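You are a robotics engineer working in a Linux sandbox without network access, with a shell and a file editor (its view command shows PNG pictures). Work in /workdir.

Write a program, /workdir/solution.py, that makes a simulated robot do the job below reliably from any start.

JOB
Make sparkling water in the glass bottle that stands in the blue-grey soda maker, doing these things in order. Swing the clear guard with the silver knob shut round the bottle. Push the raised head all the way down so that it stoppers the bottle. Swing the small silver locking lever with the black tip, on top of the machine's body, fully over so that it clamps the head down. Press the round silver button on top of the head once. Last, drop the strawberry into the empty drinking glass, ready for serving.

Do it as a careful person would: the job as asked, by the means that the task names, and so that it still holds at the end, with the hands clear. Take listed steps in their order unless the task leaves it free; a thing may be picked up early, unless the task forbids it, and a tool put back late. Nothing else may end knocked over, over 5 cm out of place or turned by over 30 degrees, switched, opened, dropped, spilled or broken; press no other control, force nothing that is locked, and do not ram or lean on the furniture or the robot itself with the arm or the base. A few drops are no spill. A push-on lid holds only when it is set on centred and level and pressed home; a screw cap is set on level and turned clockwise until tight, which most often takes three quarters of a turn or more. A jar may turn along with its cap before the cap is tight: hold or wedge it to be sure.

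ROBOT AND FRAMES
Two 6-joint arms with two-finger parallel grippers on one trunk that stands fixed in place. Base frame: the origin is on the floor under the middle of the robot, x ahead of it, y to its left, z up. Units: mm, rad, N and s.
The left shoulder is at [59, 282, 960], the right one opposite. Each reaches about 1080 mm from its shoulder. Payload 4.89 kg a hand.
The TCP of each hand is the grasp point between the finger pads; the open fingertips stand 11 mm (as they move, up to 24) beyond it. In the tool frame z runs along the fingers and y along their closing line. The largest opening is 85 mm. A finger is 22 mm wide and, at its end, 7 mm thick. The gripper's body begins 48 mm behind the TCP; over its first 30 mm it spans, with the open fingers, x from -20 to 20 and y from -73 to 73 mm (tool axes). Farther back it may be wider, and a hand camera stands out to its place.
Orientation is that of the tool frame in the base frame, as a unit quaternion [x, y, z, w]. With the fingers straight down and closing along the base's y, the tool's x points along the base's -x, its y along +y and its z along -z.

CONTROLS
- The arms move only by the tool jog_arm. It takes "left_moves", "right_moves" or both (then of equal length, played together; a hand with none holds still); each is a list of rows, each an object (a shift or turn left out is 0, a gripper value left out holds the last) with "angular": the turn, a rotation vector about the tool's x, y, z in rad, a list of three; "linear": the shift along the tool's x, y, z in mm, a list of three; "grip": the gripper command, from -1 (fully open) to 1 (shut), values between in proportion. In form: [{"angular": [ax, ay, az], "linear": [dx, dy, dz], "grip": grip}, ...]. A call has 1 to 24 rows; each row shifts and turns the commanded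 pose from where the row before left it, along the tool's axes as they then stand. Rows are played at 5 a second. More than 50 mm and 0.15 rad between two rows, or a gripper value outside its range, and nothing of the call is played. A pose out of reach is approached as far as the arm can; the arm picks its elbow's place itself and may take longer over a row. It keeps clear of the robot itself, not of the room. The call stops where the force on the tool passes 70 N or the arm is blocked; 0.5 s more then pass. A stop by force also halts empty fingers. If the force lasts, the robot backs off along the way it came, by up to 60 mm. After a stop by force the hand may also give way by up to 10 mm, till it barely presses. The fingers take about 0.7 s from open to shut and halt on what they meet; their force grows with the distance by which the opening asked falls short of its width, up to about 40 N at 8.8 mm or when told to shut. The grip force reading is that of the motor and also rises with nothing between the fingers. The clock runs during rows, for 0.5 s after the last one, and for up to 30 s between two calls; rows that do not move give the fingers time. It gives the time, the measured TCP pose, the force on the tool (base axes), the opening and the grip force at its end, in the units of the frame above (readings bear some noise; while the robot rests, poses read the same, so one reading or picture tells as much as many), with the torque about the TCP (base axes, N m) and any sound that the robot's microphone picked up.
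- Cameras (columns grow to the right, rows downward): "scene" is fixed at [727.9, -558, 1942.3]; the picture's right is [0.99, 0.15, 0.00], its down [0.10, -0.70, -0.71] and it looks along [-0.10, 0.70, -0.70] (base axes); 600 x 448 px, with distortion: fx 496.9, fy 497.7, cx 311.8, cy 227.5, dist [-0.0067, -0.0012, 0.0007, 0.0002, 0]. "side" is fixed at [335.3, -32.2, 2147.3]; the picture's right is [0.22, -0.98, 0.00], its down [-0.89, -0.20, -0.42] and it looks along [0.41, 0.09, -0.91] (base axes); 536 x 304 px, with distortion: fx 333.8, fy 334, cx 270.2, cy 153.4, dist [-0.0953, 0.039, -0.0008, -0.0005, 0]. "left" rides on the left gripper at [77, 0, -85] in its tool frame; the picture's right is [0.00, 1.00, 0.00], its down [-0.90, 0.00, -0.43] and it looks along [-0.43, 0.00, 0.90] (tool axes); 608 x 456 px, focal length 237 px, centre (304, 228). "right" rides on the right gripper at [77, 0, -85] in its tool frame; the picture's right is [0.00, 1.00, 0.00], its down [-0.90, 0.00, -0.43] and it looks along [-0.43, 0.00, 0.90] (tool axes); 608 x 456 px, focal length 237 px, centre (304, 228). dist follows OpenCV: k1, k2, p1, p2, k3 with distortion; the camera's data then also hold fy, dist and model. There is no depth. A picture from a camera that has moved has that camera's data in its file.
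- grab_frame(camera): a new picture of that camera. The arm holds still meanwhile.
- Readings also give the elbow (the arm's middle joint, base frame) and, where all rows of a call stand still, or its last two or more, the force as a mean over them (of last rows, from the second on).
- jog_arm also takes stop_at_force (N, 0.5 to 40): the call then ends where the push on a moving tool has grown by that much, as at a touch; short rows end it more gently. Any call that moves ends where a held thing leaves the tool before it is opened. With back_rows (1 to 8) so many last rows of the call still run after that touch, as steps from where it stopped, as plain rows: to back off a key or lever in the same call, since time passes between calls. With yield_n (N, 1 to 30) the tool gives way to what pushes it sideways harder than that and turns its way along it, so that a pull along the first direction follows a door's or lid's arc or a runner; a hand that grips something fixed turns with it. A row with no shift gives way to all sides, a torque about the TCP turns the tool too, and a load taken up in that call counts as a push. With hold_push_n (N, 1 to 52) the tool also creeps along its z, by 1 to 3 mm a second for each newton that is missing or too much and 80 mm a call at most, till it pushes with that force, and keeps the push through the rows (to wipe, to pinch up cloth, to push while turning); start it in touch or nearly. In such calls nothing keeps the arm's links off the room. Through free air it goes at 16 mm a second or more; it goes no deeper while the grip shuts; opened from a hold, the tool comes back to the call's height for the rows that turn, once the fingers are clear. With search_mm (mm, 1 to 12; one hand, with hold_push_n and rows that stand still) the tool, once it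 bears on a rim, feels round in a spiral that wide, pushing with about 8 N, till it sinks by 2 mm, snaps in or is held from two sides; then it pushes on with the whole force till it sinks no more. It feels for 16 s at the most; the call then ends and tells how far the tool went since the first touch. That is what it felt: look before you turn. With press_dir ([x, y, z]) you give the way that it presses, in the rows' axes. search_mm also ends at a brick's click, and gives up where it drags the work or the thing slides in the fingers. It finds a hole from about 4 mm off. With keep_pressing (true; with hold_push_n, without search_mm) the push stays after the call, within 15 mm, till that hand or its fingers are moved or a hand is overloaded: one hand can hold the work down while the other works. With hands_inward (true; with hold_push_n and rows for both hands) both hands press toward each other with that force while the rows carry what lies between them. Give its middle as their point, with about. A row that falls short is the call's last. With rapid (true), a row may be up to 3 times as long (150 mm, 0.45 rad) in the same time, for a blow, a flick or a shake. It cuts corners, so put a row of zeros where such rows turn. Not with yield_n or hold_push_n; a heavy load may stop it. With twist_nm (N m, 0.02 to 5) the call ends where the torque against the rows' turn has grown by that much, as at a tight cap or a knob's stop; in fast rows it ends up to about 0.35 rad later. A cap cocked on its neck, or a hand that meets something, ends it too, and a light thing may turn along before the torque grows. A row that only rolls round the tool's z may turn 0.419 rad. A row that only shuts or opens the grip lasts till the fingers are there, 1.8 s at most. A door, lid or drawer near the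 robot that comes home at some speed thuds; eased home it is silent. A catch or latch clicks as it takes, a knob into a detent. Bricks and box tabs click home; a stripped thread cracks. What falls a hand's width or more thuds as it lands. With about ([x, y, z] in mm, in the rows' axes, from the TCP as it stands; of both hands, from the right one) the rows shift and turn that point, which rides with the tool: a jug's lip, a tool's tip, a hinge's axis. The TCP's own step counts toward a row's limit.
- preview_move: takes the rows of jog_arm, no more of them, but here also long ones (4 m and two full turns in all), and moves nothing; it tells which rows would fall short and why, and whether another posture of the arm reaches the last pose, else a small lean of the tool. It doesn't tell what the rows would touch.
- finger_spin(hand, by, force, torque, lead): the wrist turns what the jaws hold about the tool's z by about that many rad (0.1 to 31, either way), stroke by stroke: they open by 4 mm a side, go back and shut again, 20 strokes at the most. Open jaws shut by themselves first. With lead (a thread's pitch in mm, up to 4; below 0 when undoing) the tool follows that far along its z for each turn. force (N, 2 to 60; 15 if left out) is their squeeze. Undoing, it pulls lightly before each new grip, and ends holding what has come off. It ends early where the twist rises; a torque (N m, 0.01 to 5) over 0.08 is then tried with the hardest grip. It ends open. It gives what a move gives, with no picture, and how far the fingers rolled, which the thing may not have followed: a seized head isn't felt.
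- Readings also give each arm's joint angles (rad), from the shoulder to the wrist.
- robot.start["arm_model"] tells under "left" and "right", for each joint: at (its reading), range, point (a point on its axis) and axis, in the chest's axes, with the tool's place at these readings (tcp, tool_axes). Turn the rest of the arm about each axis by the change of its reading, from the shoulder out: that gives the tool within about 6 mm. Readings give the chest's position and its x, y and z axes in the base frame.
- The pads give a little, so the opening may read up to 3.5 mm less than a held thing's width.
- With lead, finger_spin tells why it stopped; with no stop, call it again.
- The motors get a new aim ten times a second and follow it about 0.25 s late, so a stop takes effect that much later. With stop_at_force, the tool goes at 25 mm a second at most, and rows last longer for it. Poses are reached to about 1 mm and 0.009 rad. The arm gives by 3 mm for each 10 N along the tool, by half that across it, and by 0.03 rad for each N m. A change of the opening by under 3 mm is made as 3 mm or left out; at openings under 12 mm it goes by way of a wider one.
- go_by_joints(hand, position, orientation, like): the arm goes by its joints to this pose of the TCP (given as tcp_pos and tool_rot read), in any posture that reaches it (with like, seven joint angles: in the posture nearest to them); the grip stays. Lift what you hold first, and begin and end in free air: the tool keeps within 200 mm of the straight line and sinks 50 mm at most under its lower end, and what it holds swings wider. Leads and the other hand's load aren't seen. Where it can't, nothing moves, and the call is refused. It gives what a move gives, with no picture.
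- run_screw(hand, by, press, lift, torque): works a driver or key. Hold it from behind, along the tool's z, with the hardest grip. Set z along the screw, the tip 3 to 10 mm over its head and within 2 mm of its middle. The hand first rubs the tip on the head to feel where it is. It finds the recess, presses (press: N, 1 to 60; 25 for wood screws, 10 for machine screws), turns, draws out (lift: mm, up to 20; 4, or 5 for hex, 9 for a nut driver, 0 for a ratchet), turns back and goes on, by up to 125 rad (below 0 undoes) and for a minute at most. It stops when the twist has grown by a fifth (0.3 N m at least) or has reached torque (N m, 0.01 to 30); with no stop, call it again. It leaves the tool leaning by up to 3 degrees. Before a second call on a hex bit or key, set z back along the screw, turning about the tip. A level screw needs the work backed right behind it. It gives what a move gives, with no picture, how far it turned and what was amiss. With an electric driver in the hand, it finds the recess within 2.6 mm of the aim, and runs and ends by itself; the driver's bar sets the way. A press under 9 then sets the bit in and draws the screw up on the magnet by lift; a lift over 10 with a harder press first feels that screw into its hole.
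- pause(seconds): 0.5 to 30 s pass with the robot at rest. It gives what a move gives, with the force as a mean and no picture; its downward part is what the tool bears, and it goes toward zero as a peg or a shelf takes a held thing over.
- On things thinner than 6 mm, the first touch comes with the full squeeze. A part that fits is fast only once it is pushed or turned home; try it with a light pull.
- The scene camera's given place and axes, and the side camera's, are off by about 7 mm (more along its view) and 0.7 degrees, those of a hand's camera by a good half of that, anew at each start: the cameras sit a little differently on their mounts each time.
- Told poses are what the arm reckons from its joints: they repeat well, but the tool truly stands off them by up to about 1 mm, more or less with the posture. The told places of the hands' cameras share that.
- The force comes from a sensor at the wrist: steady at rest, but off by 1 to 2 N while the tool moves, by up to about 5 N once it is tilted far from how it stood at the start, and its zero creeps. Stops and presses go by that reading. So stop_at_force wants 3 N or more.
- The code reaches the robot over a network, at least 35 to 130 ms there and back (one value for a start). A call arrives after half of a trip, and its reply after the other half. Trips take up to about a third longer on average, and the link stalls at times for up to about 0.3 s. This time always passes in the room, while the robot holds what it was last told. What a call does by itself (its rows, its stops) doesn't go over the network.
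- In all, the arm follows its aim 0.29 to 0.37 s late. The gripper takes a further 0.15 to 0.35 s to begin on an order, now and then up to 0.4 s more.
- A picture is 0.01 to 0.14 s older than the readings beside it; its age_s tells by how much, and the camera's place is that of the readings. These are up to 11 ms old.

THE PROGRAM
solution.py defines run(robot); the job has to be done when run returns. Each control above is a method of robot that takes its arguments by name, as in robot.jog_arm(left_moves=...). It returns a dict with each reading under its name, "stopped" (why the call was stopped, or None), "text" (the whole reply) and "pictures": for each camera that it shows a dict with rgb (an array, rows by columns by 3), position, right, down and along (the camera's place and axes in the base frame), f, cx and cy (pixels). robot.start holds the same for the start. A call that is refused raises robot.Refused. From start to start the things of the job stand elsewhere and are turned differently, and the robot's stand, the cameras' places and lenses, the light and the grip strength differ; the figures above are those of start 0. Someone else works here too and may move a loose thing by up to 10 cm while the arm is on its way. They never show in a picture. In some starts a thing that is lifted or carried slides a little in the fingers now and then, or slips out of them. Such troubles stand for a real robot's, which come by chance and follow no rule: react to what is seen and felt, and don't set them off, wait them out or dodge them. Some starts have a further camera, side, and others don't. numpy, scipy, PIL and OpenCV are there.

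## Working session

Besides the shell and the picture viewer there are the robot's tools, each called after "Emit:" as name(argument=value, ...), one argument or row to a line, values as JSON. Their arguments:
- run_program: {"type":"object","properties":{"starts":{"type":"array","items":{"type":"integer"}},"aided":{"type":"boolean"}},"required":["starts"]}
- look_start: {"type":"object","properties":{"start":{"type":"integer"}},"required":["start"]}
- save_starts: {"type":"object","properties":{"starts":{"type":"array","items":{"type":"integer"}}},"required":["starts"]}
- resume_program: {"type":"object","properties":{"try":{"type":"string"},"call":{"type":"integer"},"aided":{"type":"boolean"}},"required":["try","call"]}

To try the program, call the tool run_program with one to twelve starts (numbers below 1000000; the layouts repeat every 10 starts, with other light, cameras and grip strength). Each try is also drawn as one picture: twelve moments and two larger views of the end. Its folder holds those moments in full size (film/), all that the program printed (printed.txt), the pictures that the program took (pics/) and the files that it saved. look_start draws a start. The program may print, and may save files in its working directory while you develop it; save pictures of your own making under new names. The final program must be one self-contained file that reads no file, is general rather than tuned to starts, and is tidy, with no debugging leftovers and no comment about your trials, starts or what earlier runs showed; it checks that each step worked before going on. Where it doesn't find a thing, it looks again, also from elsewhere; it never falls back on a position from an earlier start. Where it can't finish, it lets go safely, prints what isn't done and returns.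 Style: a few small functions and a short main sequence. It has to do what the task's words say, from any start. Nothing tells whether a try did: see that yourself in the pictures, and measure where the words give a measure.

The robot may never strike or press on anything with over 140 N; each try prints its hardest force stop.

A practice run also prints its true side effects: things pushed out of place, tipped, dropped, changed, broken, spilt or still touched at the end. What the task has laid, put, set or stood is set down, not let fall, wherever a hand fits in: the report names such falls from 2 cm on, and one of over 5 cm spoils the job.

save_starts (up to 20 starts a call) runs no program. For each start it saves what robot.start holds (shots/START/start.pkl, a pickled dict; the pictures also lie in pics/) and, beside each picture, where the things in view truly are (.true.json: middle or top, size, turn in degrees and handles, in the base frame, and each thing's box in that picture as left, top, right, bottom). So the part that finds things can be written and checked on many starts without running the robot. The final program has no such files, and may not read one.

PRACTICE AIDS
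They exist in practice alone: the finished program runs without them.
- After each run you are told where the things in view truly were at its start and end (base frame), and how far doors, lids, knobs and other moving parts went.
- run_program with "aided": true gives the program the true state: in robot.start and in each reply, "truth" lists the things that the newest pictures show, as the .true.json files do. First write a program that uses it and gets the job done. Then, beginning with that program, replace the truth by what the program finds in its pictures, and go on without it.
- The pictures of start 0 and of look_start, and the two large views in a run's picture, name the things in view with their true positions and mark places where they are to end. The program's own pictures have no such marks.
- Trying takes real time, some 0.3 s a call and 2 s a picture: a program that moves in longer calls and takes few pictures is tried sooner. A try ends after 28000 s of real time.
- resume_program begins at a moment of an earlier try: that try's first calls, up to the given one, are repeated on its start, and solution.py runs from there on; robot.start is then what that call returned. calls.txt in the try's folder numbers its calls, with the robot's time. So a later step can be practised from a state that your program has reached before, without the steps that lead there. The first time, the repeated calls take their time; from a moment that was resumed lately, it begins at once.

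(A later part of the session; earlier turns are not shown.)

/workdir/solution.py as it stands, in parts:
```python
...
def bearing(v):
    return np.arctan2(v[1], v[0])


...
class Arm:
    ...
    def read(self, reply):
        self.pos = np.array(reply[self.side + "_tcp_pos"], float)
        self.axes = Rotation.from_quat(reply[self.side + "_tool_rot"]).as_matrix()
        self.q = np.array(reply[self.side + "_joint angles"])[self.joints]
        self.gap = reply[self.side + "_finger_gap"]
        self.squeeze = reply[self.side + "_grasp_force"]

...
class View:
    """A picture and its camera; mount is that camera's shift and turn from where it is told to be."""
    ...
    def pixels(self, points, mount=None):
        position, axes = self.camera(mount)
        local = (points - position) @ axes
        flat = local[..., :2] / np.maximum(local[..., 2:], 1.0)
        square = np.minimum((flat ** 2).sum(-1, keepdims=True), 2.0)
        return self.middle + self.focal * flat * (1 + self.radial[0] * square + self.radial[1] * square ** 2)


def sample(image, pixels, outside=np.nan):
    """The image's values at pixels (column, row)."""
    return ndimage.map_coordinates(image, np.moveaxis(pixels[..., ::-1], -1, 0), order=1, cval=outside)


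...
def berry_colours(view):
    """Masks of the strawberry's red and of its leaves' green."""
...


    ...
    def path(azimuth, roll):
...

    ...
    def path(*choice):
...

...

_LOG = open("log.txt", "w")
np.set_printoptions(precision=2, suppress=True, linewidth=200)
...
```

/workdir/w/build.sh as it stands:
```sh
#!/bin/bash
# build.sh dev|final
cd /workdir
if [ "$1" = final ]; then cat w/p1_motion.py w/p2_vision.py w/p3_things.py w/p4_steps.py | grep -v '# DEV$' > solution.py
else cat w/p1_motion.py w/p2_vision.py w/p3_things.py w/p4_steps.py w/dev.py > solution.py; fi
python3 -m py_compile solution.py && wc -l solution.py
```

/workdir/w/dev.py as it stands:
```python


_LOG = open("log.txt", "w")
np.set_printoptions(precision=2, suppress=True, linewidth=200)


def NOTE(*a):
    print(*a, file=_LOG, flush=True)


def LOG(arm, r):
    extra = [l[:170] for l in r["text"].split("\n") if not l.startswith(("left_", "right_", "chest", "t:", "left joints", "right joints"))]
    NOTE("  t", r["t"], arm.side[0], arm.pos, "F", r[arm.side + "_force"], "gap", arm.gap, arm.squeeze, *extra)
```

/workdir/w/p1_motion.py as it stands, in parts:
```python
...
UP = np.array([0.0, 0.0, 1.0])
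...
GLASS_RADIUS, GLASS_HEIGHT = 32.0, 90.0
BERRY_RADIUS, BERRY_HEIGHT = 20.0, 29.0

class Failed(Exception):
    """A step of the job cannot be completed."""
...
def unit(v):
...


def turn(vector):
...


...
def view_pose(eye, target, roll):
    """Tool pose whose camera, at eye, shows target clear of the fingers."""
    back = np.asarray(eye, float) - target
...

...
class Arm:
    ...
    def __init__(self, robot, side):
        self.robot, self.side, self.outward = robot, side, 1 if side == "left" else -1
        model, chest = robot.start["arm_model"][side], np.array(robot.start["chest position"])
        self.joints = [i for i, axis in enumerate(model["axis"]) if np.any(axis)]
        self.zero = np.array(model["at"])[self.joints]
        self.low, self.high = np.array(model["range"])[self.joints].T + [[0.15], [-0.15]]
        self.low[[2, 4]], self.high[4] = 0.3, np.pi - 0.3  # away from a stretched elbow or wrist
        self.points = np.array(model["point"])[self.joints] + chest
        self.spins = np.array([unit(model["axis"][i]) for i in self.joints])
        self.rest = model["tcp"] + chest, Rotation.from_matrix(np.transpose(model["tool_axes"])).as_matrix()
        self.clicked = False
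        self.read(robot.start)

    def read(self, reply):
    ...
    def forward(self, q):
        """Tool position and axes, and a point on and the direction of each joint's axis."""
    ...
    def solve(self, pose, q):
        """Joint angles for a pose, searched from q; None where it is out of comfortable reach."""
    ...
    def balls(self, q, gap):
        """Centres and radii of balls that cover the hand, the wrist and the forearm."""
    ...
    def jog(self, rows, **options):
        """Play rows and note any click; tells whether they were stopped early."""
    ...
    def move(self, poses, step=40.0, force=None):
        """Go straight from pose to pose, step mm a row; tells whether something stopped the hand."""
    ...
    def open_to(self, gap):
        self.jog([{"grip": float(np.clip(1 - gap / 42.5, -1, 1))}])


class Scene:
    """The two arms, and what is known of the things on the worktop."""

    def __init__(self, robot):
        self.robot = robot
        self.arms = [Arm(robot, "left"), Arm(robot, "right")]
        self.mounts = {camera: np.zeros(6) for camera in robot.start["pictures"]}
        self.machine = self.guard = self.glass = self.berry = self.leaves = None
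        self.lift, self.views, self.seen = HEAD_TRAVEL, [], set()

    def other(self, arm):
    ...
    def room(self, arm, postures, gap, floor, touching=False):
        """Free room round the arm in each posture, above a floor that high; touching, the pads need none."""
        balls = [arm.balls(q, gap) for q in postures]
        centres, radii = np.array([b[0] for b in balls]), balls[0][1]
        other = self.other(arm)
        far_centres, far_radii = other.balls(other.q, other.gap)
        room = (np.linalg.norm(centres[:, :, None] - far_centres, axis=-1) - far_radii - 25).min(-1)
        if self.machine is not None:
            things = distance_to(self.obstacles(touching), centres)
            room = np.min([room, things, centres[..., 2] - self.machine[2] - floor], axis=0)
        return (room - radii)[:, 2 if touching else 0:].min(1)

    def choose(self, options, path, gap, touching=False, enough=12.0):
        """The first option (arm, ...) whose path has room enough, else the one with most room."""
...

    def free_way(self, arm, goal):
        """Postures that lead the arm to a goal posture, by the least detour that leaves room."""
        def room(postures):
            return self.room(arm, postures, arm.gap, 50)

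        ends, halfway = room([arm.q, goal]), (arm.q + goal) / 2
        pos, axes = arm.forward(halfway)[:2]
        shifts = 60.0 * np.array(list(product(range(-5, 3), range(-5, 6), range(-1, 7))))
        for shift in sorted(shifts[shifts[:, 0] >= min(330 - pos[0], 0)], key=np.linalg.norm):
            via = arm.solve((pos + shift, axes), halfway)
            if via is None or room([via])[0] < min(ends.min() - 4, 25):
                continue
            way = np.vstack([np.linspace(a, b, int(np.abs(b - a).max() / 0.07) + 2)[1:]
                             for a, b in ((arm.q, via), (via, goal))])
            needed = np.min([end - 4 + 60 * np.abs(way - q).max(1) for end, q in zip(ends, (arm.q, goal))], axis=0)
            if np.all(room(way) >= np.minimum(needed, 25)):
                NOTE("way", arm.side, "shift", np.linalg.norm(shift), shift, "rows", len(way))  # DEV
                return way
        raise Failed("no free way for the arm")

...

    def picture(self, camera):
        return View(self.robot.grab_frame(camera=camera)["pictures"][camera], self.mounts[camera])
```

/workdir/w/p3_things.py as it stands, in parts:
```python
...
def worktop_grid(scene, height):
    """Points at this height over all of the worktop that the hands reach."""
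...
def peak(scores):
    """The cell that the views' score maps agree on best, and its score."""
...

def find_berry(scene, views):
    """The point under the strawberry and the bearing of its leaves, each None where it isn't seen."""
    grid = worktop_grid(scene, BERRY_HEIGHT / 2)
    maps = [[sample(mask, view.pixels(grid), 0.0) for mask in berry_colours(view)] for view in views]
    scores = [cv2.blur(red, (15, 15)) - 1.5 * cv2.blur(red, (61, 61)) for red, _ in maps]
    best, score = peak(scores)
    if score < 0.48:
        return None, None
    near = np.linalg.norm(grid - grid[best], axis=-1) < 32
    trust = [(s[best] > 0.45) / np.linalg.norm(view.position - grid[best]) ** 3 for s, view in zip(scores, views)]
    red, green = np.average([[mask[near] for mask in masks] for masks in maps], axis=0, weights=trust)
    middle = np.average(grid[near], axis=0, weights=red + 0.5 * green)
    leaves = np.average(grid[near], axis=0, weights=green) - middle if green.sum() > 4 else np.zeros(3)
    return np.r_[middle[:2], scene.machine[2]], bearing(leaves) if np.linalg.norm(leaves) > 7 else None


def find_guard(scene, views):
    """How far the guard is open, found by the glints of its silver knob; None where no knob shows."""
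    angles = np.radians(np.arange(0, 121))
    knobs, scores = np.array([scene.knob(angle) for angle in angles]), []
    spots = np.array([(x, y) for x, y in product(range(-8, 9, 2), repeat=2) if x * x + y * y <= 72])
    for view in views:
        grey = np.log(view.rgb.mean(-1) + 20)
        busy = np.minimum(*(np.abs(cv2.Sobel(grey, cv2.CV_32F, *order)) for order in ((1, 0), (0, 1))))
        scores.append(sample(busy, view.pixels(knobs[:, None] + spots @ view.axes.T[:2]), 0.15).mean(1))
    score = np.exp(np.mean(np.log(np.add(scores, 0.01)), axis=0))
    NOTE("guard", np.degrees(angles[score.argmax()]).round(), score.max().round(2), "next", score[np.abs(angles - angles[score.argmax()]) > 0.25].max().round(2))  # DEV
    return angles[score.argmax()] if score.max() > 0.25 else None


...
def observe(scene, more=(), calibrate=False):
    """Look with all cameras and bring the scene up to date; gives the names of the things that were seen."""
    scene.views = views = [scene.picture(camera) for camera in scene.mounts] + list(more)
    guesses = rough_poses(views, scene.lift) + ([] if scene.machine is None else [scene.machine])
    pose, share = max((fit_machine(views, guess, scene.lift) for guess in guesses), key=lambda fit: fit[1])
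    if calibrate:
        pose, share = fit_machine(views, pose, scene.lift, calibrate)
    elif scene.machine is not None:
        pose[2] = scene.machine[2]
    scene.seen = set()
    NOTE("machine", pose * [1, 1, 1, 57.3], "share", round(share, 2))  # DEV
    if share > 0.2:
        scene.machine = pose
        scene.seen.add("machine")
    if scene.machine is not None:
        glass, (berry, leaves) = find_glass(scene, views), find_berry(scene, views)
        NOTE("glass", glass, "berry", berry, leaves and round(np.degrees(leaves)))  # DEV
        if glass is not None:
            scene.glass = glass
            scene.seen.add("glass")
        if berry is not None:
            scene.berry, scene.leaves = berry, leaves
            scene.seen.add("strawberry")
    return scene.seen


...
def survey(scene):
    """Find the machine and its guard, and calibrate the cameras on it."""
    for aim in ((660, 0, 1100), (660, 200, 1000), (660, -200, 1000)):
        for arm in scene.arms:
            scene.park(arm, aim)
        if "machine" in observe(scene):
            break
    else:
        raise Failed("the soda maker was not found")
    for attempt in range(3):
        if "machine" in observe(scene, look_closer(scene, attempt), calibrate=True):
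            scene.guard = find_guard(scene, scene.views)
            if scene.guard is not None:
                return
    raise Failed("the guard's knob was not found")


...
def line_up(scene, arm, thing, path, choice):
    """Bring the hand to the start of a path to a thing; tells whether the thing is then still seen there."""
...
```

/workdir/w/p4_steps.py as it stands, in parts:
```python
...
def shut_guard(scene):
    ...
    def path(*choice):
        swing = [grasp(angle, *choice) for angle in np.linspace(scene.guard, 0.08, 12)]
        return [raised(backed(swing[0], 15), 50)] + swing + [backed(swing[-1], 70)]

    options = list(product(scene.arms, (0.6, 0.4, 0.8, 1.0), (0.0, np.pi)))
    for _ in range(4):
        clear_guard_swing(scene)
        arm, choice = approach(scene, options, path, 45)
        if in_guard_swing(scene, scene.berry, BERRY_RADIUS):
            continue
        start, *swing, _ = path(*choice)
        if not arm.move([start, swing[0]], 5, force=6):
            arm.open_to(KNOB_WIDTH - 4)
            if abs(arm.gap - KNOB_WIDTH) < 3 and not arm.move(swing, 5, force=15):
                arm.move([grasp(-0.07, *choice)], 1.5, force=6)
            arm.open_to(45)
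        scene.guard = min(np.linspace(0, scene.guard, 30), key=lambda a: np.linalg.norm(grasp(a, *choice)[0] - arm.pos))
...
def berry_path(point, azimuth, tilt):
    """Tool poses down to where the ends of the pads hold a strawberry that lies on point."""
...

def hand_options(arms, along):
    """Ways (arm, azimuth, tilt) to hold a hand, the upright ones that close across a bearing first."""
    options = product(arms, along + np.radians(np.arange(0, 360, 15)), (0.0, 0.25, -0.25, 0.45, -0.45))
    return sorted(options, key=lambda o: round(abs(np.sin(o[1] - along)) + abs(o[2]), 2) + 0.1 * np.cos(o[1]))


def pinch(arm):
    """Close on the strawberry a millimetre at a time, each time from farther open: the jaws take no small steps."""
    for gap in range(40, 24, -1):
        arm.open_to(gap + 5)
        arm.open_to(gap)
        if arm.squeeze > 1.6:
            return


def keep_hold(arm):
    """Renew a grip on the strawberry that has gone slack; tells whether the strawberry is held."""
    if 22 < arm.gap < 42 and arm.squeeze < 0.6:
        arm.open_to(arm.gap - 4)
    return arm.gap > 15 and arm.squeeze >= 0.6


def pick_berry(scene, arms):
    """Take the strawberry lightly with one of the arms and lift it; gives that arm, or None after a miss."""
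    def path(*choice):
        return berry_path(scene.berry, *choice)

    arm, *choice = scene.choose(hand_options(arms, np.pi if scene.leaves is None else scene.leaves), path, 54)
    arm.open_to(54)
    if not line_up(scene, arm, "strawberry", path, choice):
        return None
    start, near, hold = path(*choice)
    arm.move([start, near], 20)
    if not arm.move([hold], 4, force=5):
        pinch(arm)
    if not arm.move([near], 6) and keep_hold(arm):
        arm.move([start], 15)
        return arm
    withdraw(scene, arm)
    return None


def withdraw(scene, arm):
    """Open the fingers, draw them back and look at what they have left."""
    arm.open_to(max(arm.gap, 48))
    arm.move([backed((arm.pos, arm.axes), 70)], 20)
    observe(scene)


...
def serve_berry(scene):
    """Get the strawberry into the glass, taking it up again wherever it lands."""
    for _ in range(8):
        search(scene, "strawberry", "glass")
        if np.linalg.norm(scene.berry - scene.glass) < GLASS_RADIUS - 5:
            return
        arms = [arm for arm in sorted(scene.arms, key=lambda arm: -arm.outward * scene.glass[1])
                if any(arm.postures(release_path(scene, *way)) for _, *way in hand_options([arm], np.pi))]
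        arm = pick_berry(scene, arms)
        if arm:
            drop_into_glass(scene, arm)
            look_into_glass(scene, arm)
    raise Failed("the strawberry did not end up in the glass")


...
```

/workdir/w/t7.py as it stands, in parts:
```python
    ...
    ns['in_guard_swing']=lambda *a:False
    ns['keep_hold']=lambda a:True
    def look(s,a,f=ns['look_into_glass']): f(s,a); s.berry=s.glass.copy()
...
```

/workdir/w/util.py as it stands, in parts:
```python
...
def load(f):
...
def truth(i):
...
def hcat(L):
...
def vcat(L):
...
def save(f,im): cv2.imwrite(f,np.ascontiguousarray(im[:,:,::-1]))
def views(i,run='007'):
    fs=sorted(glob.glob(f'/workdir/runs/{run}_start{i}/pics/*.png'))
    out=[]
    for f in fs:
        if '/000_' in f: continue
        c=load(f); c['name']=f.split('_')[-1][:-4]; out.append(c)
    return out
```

Emit:
run_program(
  starts=[2],
  aided=true,
)

```text
start 2: the program ran to its end; ended at 120 s after 77 calls; force stops 0; side effects: none; picture: runs/019_start2/film.png
truly, at the start (base frame, mm): soda maker guard middle [642.0, 155.0, 1073.0], turned to 90.0 degrees (shut 0.0, open 120.0); soda maker head middle [710.0, 11.0, 1349.0], slid to 153.7 (shut 0.0, open 155.0); soda maker head lock middle [715.0, -88.0, 1231.0], turned to 90.0 degrees (shut 0.0, open 90.0); soda maker button middle [700.0, 21.0, 1377.0], slid to -0.0 (shut 0.0, open 2.0); strawberry middle [436.0, -3.0, 967.0], turned -173.0 degrees; juice glass middle [611.0, -92.0, 997.0], turned 65.0 degrees; cork middle [665.0, -255.0, 972.0], turned 135.0 degrees; carafe middle [707.0, 14.0, 1056.0], turned -135.0 degrees; soda maker middle [732.0, -11.0, 1186.0], turned -135.0 degrees
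truly, at the end (base frame, mm): soda maker guard middle [642.0, 155.0, 1073.0], turned to 90.0 degrees (shut 0.0, open 120.0); soda maker head middle [710.0, 11.0, 1349.0], slid to 153.7 (shut 0.0, open 155.0); soda maker head lock middle [715.0, -88.0, 1231.0], turned to 90.0 degrees (shut 0.0, open 90.0); soda maker button middle [700.0, 21.0, 1377.0], slid to -0.0 (shut 0.0, open 2.0); strawberry middle [436.0, -3.0, 967.0], turned -173.0 degrees; juice glass middle [611.0, -92.0, 997.0], turned 65.0 degrees
truly, parts that move: soda maker guard turns from 0 (shut) to 120 (open) degrees: 90 at the start, 90 to 90 on the way, 90 at the end; soda maker head slides from 0 (shut) to 155 (open) mm: 153.7 at the start, 153.7 to 153.7 on the way, 153.7 at the end; soda maker head lock turns from 0 (shut) to 90 (open) degrees: 90 at the start, 90 to 90 on the way, 90 at the end; soda maker button slides from 0 (shut) to 2 (open) mm: -0 at the start, -0 to -0 on the way, -0 at the end
```

```bash
cd /workdir && cat > w/t20.py <<'EOF'
import sys; sys.path.insert(0,'w')
from util import *
ns={};exec(open('solution.py').read().split('_LOG = open')[0],ns);globals().update({k:v for k,v in ns.items() if k[0]!='_'})
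E=pickle.load(open('runs/019_start2/exp.pkl','rb'))
A=[];Bm=[]
for az,T,a,b,pos,axes,mount in E:
    d=(np.degrees(az)-T['yaw']+180)%360-180
    for c,L,r in((a,A,45),(b,Bm,70)):
        v=View(c,mount);u=v.pixels(np.array(T['centre'])).astype(int)
        red,green=berry_colours(v)
        im=v.rgb.astype(np.uint8).copy();m=np.dstack([red,green,0*red]).astype(np.uint8)*255
        cr=lambda x:cv2.resize(x[u[1]-r:u[1]+r,u[0]-r:u[0]+r],(170,170),interpolation=cv2.INTER_NEAREST)
        t=vcat([cr(im),cr(m)]);cv2.putText(t,str(round(d)),(2,12),0,.5,(255,255,0),1);L.append(t)
save('w/o.png',vcat([hcat(A),hcat(Bm)]))
EOF
python3 w/t20.py
```

```text
(no output)
```

View /workdir/w/o.png

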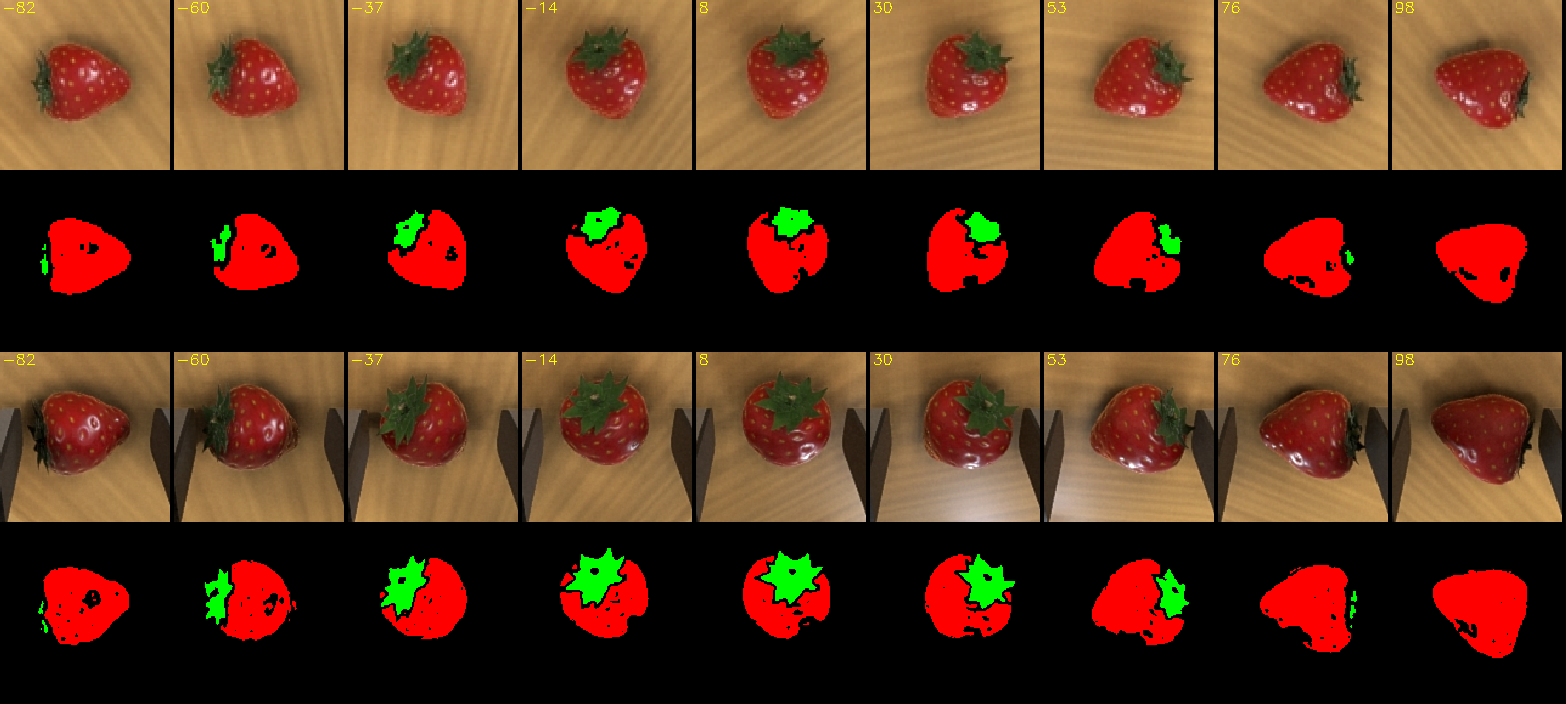

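```bash
cd /workdir && cat > w/t21.py <<'EOF'
import sys; sys.path.insert(0,'w')
from util import *
ns={};exec(open('solution.py').read().split('_LOG = open')[0],ns);globals().update({k:v for k,v in ns.items() if k[0]!='_'})
L=[]
for d in sorted(glob.glob('runs/015*')+glob.glob('runs/009*')):
    i=int(d.split('start')[1]);T=truth(i)['strawberry'];B=np.array(T['centre'])
    for f in sorted(glob.glob(d+'/pics/*.png')):
        if 'left' not in f and 'right' not in f: continue
        c=load(f);v=View(c,np.zeros(6));dist=np.linalg.norm(B-v.position)
        if dist>230: continue
        u=v.pixels(B).astype(int);r=45
        red,green=berry_colours(v)
        if not(r<u[0]<560 and r<u[1]<410) or red[u[1]-5:u[1]+5,u[0]-5:u[0]+5].mean()<.3: continue
        R,G,Bl=cv2.split(cv2.GaussianBlur(v.rgb,(0,0),.7))
        g2=(G>0.9*R)&(G>1.1*Bl)
        m=np.dstack([red,g2,green]).astype(np.uint8)*255
        cr=lambda x:cv2.resize(x[u[1]-r:u[1]+r,u[0]-r:u[0]+r],(170,170),interpolation=cv2.INTER_NEAREST)
        t=vcat([cr(v.rgb.astype(np.uint8)),cr(m)]);cv2.putText(t,f"{i} {round((np.degrees(bearing(v.position-B))-T['yaw']+180)%360-180)}",(2,12),0,.5,(255,255,0),1);L.append(t)
print(len(L))
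save('w/o.png',vcat([hcat(L[k:k+8]) for k in range(0,min(len(L),16),8)]))
EOF
python3 w/t21.py
```

```text
19
```

View /workdir/w/o.png

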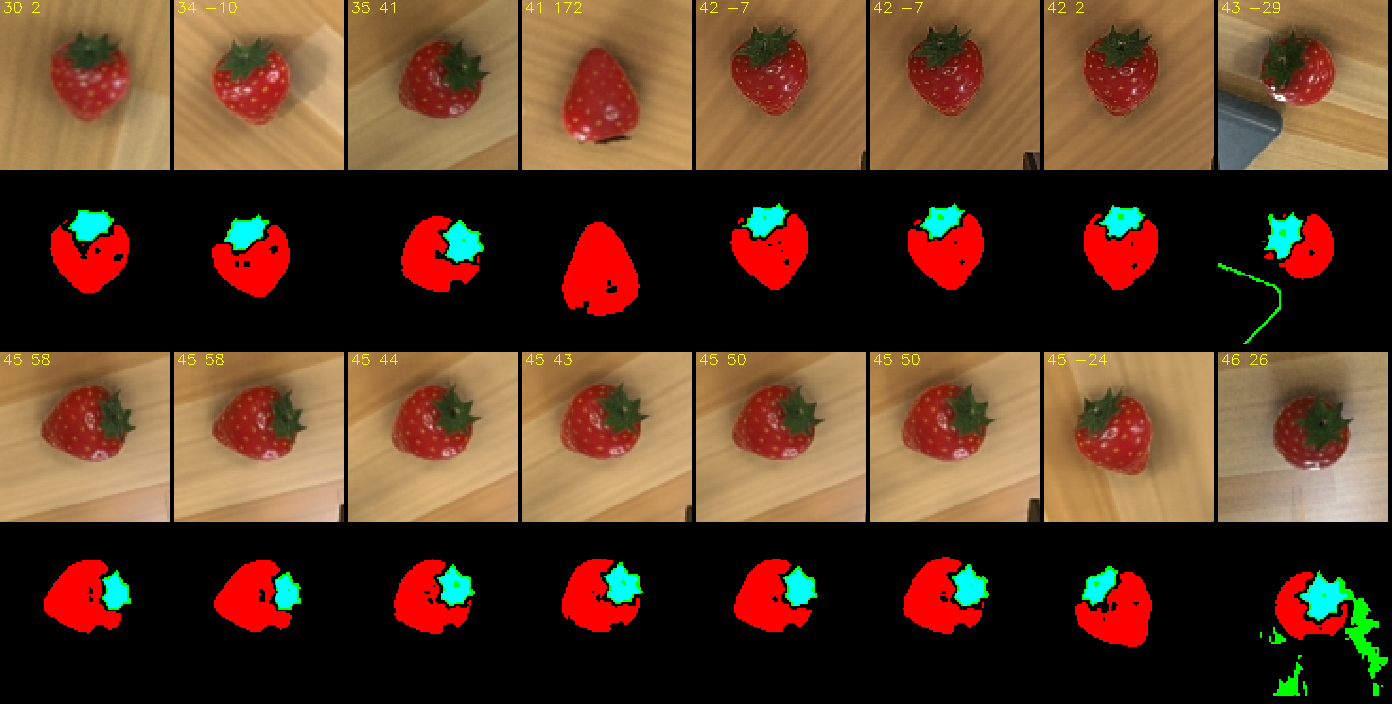

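```bash
cd /workdir && python3 - <<'EOF'
import re
p='w/p3_things.py';s=open(p).read()
a=s.index('def find_berry');b=s.index('def find_guard')
s=s[:a]+'''def find_berry(scene, views):
    """The point under the strawberry and the bearing of its leafy end; None for both where it isn't seen."""
    grid = worktop_grid(scene, BERRY_HEIGHT / 2)
    reds, greens = zip(*map(berry_colours, views))
    reds = [sample(red, view.pixels(grid), 0.0) for red, view in zip(reds, views)]
    scores = [cv2.blur(red, (15, 15)) - 1.5 * cv2.blur(red, (61, 61)) for red in reds]
    best, score = peak(scores)
    if score < 0.48:
        return None, None
    near = np.linalg.norm(grid - grid[best], axis=-1) < 32
    cells = grid[near]
    trust = [(s[best] > 0.45) / np.linalg.norm(view.position - grid[best]) ** 3 for s, view in zip(scores, views)]
    red = np.average([red[near] for red in reds], axis=0, weights=trust)
    green = np.average([sample(green, view.pixels(cells + UP * LEAVES_RISE), 0.0)
                        for green, view in zip(greens, views)], axis=0, weights=trust)
    middle = np.average(cells, axis=0, weights=red + 0.5 * green)
    if green.sum() > 3:
        leaves = green @ (cells - middle)
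    else:  # the leaves are hidden: they lie opposite the tip, which stands out farthest
        leaves = (red * np.linalg.norm(cells - middle, axis=1) ** 8) @ (middle - cells)
    return np.r_[middle[:2], scene.machine[2]], bearing(leaves)


'''+s[b:]
open(p,'w').write(s)
p='w/p1_motion.py';s=open(p).read()
s=s.replace("BERRY_RADIUS, BERRY_HEIGHT = 20.0, 29.0","BERRY_LENGTH, BERRY_WIDTH, BERRY_HEIGHT, LEAVES_RISE = 39.0, 34.0, 29.0, 8.0")
open(p,'w').write(s)
p='w/p4_steps.py';s=open(p).read()
s=s.replace("BERRY_RADIUS","BERRY_LENGTH / 2")
open(p,'w').write(s)
EOF
w/build.sh dev; cat > w/t22.py <<'EOF'
import sys; sys.path.insert(0,'w')
from util import *
ns={};exec(open('solution.py').read().split('_LOG = open')[0],ns);ns['NOTE']=lambda *a:None;globals().update({k:v for k,v in ns.items() if k[0]!='_'})
class S: machine=np.array([0,0,952.,0])
def ev(tag,vs,T):
    p,l=find_berry(S,vs);B=np.array(T['centre']);yaw=np.radians(T['yaw'])
    if p is None: print(tag,'none');return
    print(tag,'off',((p-B)@turn(UP*yaw))[:2].round(1),'bearing err',round((np.degrees(l)-T['yaw']+180)%360-180))
for az,T,a,b,pos,axes,mount in pickle.load(open('runs/019_start2/exp.pkl','rb')):
    ev(f"hover {round((np.degrees(az)-T['yaw']+180)%360-180)}",[View(a,mount)]*2,T)
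ev('41',[View(load('runs/015_start41/pics/098_right.png'),np.zeros(6))]*2,truth(1)['strawberry'])
for i in range(10):
    V=views(i); T=truth(i)['strawberry']
    ev(f'survey {i}',[View(c,np.zeros(6)) for c in V],T)
    ev(f'   first4 {[c["name"] for c in V[:4]]}',[View(c,np.zeros(6)) for c in V[:4]],T)
EOF
python3 w/t22.py
```

```text
888 solution.py
hover -82 off [ 2.  -1.2] bearing err 3
hover -60 off [ 2.4 -0.7] bearing err 0
hover -37 off [ 2.9 -0.8] bearing err -1
hover -14 off [ 3.  -0.6] bearing err 0
hover 8 off [ 3.2 -0.4] bearing err 2
hover 30 off [ 3.3 -0. ] bearing err 2
hover 53 off [2.6 0.2] bearing err 2
hover 76 off [2.6 0.1] bearing err 0
hover 98 off [2.3 0.4] bearing err 85
41 off [ 6.8 -4.7] bearing err 1
survey 0 off [2. 0.] bearing err -7
   first4 ['left', 'right', 'scene', 'left'] off [1.7 1.1] bearing err -4
survey 1 off [ 3.1 -1.9] bearing err 0
   first4 ['left', 'right', 'scene', 'left'] off [ 4.4 -1. ] bearing err 7
survey 2 off [ 4.5 -1.7] bearing err 2
   first4 ['left', 'right', 'scene', 'left'] off [ 3.9 -3.3] bearing err 1
survey 3 off [-2.9 -8.3] bearing err 7
   first4 ['left', 'right', 'scene', 'left'] off [-4.4 -8.9] bearing err 57
survey 4 off [-1.  -0.4] bearing err -13
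   first4 ['left', 'right', 'scene', 'left'] off [-2.2 -3. ] bearing err 1
survey 5 off [1.  2.8] bearing err -6
   first4 ['left', 'right', 'scene', 'left'] off [-0.2  0.7] bearing err 2
survey 6 off [10.  -2.8] bearing err -10
   first4 ['left', 'right', 'scene', 'left'] off [ 8.  -6.8] bearing err -1
survey 7 off [ 2.4 -3.2] bearing err -2
   first4 ['left', 'right', 'scene', 'left'] off [ 4.4 -5.2] bearing err 0
survey 8 off [ 4.9 -1.7] bearing err 15
   first4 ['left', 'right', 'scene', 'left'] off [ 5.6 -0.7] bearing err 13
survey 9 off [ 2.5 -4.4] bearing err -4
   first4 ['left', 'right', 'scene', 'left'] off [ 1.5 -3.9] bearing err -9
```

```bash
cd /workdir && python3 - <<'EOF'
p='w/p3_things.py';s=open(p).read()
a=s.index('    if green.sum() > 3:');b=s.index('def find_guard')
s=s[:a]+'''    spokes = cells - middle
    if green.sum() > 3:
        leaves = green @ spokes
    else:  # hidden leaves lie opposite the tip, which stands out farthest on the camera's side
        facing = spokes @ unit(views[np.argmax(trust)].position - middle) > 0
        leaves = -(red * facing * np.linalg.norm(spokes, axis=1) ** 10) @ spokes
    return np.r_[middle[:2], scene.machine[2]], bearing(leaves)


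'''+s[b:]
open(p,'w').write(s)
EOF
w/build.sh dev; python3 w/t22.py | grep -v "survey"
```

```text
890 solution.py
hover -82 off [ 2.  -1.2] bearing err 3
hover -60 off [ 2.4 -0.7] bearing err 0
hover -37 off [ 2.9 -0.8] bearing err -1
hover -14 off [ 3.  -0.6] bearing err 0
hover 8 off [ 3.2 -0.4] bearing err 2
hover 30 off [ 3.3 -0. ] bearing err 2
hover 53 off [2.6 0.2] bearing err 2
hover 76 off [2.6 0.1] bearing err 0
hover 98 off [2.3 0.4] bearing err -37
41 off [ 6.8 -4.7] bearing err -4
   first4 ['left', 'right', 'scene', 'left'] off [1.7 1.1] bearing err -4
   first4 ['left', 'right', 'scene', 'left'] off [ 4.4 -1. ] bearing err 7
   first4 ['left', 'right', 'scene', 'left'] off [ 3.9 -3.3] bearing err 1
   first4 ['left', 'right', 'scene', 'left'] off [-4.4 -8.9] bearing err 15
   first4 ['left', 'right', 'scene', 'left'] off [-2.2 -3. ] bearing err 1
   first4 ['left', 'right', 'scene', 'left'] off [-0.2  0.7] bearing err 2
   first4 ['left', 'right', 'scene', 'left'] off [ 8.  -6.8] bearing err -1
   first4 ['left', 'right', 'scene', 'left'] off [ 4.4 -5.2] bearing err 0
   first4 ['left', 'right', 'scene', 'left'] off [ 5.6 -0.7] bearing err 13
   first4 ['left', 'right', 'scene', 'left'] off [ 1.5 -3.9] bearing err -9
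```

```bash
cd /workdir && cat runs/018_start30/printed.txt runs/017_start30/printed.txt | cut -c1-400; grep -n "berry\|left the\|choose" runs/015_start42/log.txt | tail -22 | cut -c1-220
```

```text
28.5 48 31.6/9.8>31.6/9.8 31.6/7.7>31.6/7.6 31.6/10.0>31.6/9.9 31.6/7.9>31.6/8.0 31.6/9.6>31.6/9.5 31.6/8.2>31.6/8.0 31.6/10.1>31.6/10.0 31.6/7.7>31.6/7.6 31.6/9.4>31.6/9.1 31.6/8.3>31.6/7.4
29 36 31.6/7.1>31.6/7.5 31.6/7.2>31.6/7.6 31.6/7.4>31.6/7.4 31.6/7.4>31.6/7.2 31.6/7.5>31.6/7.1 31.6/7.5>31.6/7.5 31.6/7.2>31.6/7.2 31.6/7.1>31.6/7.6 31.6/6.9>31.6/7.6 31.6/7.4>31.6/6.9
29.5 48 32.0/5.6>32.0/4.9 32.0/6.0>32.0/6.6 31.6/7.2>31.6/7.9 32.0/5.6>32.0/5.2 32.0/6.2>32.0/5.9 31.6/8.4>31.6/8.5 32.0/5.8>32.0/5.4 32.0/6.8>32.0/5.9 32.0/6.7>32.0/7.3 31.6/8.5>31.6/8.0
29:31.6/7.8 >31.6/8.2 >31.6/7.5 >31.6/7.4 >31.6/7.4
32.5:33.1/1.2 
40:glass [611.5  -89.5  952.48] berry [434.45  -1.67 952.48] None
53:glass [611.5  -89.5  952.48] berry [434.09  -1.46 952.48] 173
56:choose left [-38.    0.    0.8] room 19
63:glass [611.5  -89.5  952.48] berry [435.28  -2.54 952.48] 168
70:choose right [0.   0.7  1.57] room 29
79:glass [610.   -92.5  952.48] berry [433.21  -0.48 952.48] None
86:choose right [1.57 0.7  1.57] room 25
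93:glass [610.   -92.5  952.48] berry [433.23  -0.41 952.48] None
104:glass [610.   -92.5  952.48] berry [433.97  -1.72 952.48] None
105:===== drop the strawberry into the glass
106:choose right [3.14 0.  ] room 43
113:glass [610.   -92.5  952.48] berry [432.06  -2.82 952.48] -169
134:  t 179.2 r [432.   -3.  991.8] F [-0.3, -0.7, 0.1] gap 37.6 1.5 stopped in row 3 (right hand): the held thing left the tool; the commanded pose is now the measured one
140:glass [610.   -92.5  952.48] berry [432.39  -2.04 952.48] -170
141:choose right [-2.96  0.  ] room 43
148:glass [610.   -92.5  952.48] berry [432.34  -2.4  952.48] -171
175:choose right [-2.96  0.  ] room 20
181:glass [610.   -92.5  952.48] berry None None
187:glass [610.   -94.   952.48] berry None None
193:glass [610.   -92.5  952.48] berry [618.07 -82.98 952.48] -162
194:choose right [300.    4.5] room 25
200:glass [610.   -92.5  952.48] berry [618.54 -79.86 952.48] None
```

```bash
cd /workdir && python3 - <<'EOF'
p='w/p1_motion.py';s=open(p).read()
def rep(a,b,cnt=1):
    global s
    assert s.count(a)>=1,a
    s=s.replace(a,b)
rep('''        self.clicked = False
        self.read(robot.start)
''','''        self.home, self.clicked = self.solve(self.parking(), self.zero), False
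        self.read(robot.start)

    def parking(self, aim=(660.0, 0.0, 1100.0)):
        """The pose where the arm is out of the way and its camera overlooks the worktop."""
        return view_pose(np.array([360.0, self.outward * 350, 1430]), np.array(aim), -self.outward * 1.2)
''')
rep('''        self.jog([{"grip": float(np.clip(1 - gap / 42.5, -1, 1))}])
''','''        self.jog([{"grip": float(np.clip(1 - gap / 42.5, -1, 1))}])

    def holding(self):
        return self.gap > 15 and self.squeeze > 0.8
''')
rep('''    """The two arms, and what is known of the things on the worktop."""''','''    """The two arms, of which one is parked while the other works, and what is known of the things."""''')
rep('''other.balls(other.q, other.gap)''','''other.balls(other.home, other.gap)''')
a=s.index('    def free_way(');b=s.index('    def picture(')
s=s[:a]+'''    def free_way(self, arm, start, goal):
        """Postures from one to another, by the least detour that leaves room; none where there is no way."""
        def room(postures):
            return self.room(arm, postures, arm.gap, 50)

        ends, halfway = room([start, goal]), (start + goal) / 2
        pos, axes = arm.forward(halfway)[:2]
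        shifts = 60.0 * np.array(list(product(range(-5, 3), range(-5, 6), range(-1, 7))))
        for shift in sorted(shifts[shifts[:, 0] >= min(330 - pos[0], 0)], key=np.linalg.norm):
            via = arm.solve((pos + shift, axes), halfway)
            if via is None or room([via])[0] < min(ends.min() - 4, 25):
                continue
            way = np.vstack([np.linspace(a, b, int(np.abs(b - a).max() / 0.07) + 2)[1:]
                             for a, b in ((start, via), (via, goal))])
            needed = np.min([end - 4 + 60 * np.abs(way - q).max(1) for end, q in zip(ends, (start, goal))], axis=0)
            if np.all(room(way) >= np.minimum(needed, 25)):
                NOTE("way", arm.side, "shift", np.linalg.norm(shift), shift, "rows", len(way))  # DEV
                return list(way)
        return []

    def travel(self, arm, pose):
        """Take the hand to a pose through free air, by way of its parking place if need be."""
        goal = arm.solve(pose, arm.zero)
        if goal is None:
            raise Failed("a pose is out of reach")
        if np.abs(goal - arm.q).max() < 0.025:
            return
        for stops in ([arm.q, goal], [arm.q, arm.home, goal]):
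            legs = [self.free_way(arm, *leg) for leg in zip(stops, stops[1:])]
            if all(legs):
                arm.move([arm.forward(q)[:2] for q in sum(legs, [])[:-1]] + [pose], 48)
                return
        raise Failed("no free way for the arm")

    def park(self, arm):
        self.travel(arm, arm.parking())

'''+s[b:]
open(p,'w').write(s)

p='w/p3_things.py';s=open(p).read()
rep("scene.park(arm, aim)","scene.travel(arm, arm.parking(aim))")
rep("leaves and round","berry is not None and round")
open(p,'w').write(s)

p='w/p4_steps.py';s=open(p).read()
a=s.index('def hand_options');b=s.index('def withdraw')
s=s[:a]+'''def hand_options(arms, along):
    """Ways (arm, azimuth, tilt) to hold a hand; first the upright ones that close squarely across a bearing."""
    def cost(option):
        _, azimuth, tilt = option
        askew = azimuth - along
        return abs(np.sin(askew)) + abs(np.sin(2 * askew)) / 2 + abs(tilt) + 0.1 * np.cos(azimuth)

    return sorted(product(arms, along + np.radians(np.arange(0, 360, 15)), (0.0, 0.25, -0.25, 0.45, -0.45)), key=cost)


def pinch(scene, arm):
    """Close on the strawberry in one go, to just enough under its width for a light, steady hold."""
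    width = BERRY_WIDTH + (BERRY_LENGTH - BERRY_WIDTH) * np.sin(bearing(arm.axes[:, 0]) - scene.leaves) ** 2
    arm.open_to(width - 5.3)
    if arm.squeeze < 3:
        arm.open_to(width - 9)


def pick_berry(scene, arms):
    """Take the strawberry lightly with one of the arms and lift it; gives that arm, or None after a miss."""
    def path(*choice):
        return berry_path(scene.berry, *choice)

    for _ in range(3):
        leaves = scene.leaves
        arm, *choice = scene.choose(hand_options(arms, leaves), path, 54, enough=7)
        arm.open_to(54)
        if not line_up(scene, arm, "strawberry", path, choice):
            return None
        if abs(np.sin(scene.leaves - leaves)) < 0.3:
            break
    start, near, hold = path(*choice)
    arm.move([start, near], 20)
    if not arm.move([hold], 4, force=5):
        pinch(scene, arm)
    if arm.holding() and not arm.move([near], 6) and not arm.move([start], 15) and arm.holding():
        return arm
    withdraw(scene, arm)
    return None


'''+s[b:]
s=s.replace("keep_hold(arm)","arm.holding()")
rep('''    for _ in range(8):
        search''','''    for _ in range(10):
        search''')
open(p,'w').write(s)
s=open('w/t7.py').read().replace("ns['keep_hold']=lambda a:True","ns['Arm'].holding=lambda a:True");open('w/t7.py','w').write(s)
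EOF
w/build.sh dev; python3 w/t7.py 0 1 2 3 4 5 6 7 8 9 2>&1 | grep -v "^   [a-z_]*$" | cut -c1-110 | awk '!seen[$0]++ || /start/' | head -120
```

```text
901 solution.py
== start 0
     choose left [0.6 0. ] room 30
   fake: out of comfortable reach left [ 754.82  229.68 1143.8 ]
     choose left [-38.    0.    0.8] room 19
     choose right [0.   0.7  1.57] room 29
     Failed the lever did not come up against its stop
     choose right [1.57 0.7  1.57] room 25
     Failed the button did not click
     choose right [2.65 0.  ] room 43
     choose right [2.65 0.  ] room 24
     choose right [300.    4.5] room 29
     way right shift 60.0 [-60.   0.   0.] rows 11
rows 528 cpu 0.4
== start 1
     way left shift 60.0 [ 0. 60.  0.] rows 30
     choose right [4.52 0.  ] room 43
     choose right [-1.76  0.  ] room 26
     choose right [300.    1.2] room 32
rows 523 cpu 0.4
== start 2
     choose right [-3.02  0.  ] room 43
     choose right [-3.02  0.  ] room 19
     choose right [380.    4.5] room 31
     way right shift 60.0 [-60.   0.   0.] rows 19
rows 538 cpu 0.5
== start 3
     choose right [4.47 0.45] room 12
     choose right [-1.82  0.  ] room 26
     choose right [300.    1.8] room 62
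rows 529 cpu 0.7
== start 4
     choose left [0.4 0. ] room 14
     way left shift 60.0 [ 0.  0. 60.] rows 28
   fake: out of comfortable reach left [ 779.04  254.9  1152.13]
     choose left [-38.   0.   1.] room 14
     choose right [1.85 0.  ] room 43
     choose right [2.9  0.25] room 13
     way right shift 60.0 [  0. -60.   0.] rows 20
     choose right [380.    5.1] room 73
     way right shift 84.8528137423857 [-60. -60.   0.] rows 24
rows 577 cpu 0.8
== start 5
     choose right [2.69 0.  ] room 8
     way right shift 328.63353450309967 [-120.  300.  -60.] rows 26
     choose right [2.95 0.25] room 15
     way right shift 189.73665961010275 [-180.    0.  -60.] rows 17
     choose right [380.    4.5] room 30
     way right shift 84.8528137423857 [-60. -60.   0.] rows 15
rows 547 cpu 3.0
== start 6
     choose right [-2.9  0. ] room 18
     way right shift 274.9545416973504 [-120.  240.   60.] rows 24
     choose right [-2.9   0.25] room 26
     way right shift 305.9411708155671 [-240.  -60.  180.] rows 18
     choose right [300.    3.6] room 46
     way right shift 60.0 [  0. -60.   0.] rows 15
rows 552 cpu 3.0
== start 7
     choose right [-2.06  0.  ] room 19
     choose right [-2.06  0.  ] room 26
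     choose right [300.    2.1] room 53
rows 515 cpu 0.4
== start 8
     choose right [2.15 0.  ] room 43
     choose right [3.19 0.  ] room 19
     way right shift 189.73665961010275 [   0. -180.  -60.] rows 27
     choose right [300.    3.9] room 42
     way right shift 60.0 [-60.   0.   0.] rows 14
rows 562 cpu 1.0
== start 9
     choose right [1.75 0.  ] room 27
     way right shift 134.16407864998737 [-120.   60.    0.] rows 36
     choose right [1.75 0.  ] room 26
     way right shift 60.0 [-60.   0.   0.] rows 7
     choose right [300.    4.5] room 78
rows 536 cpu 0.7
```

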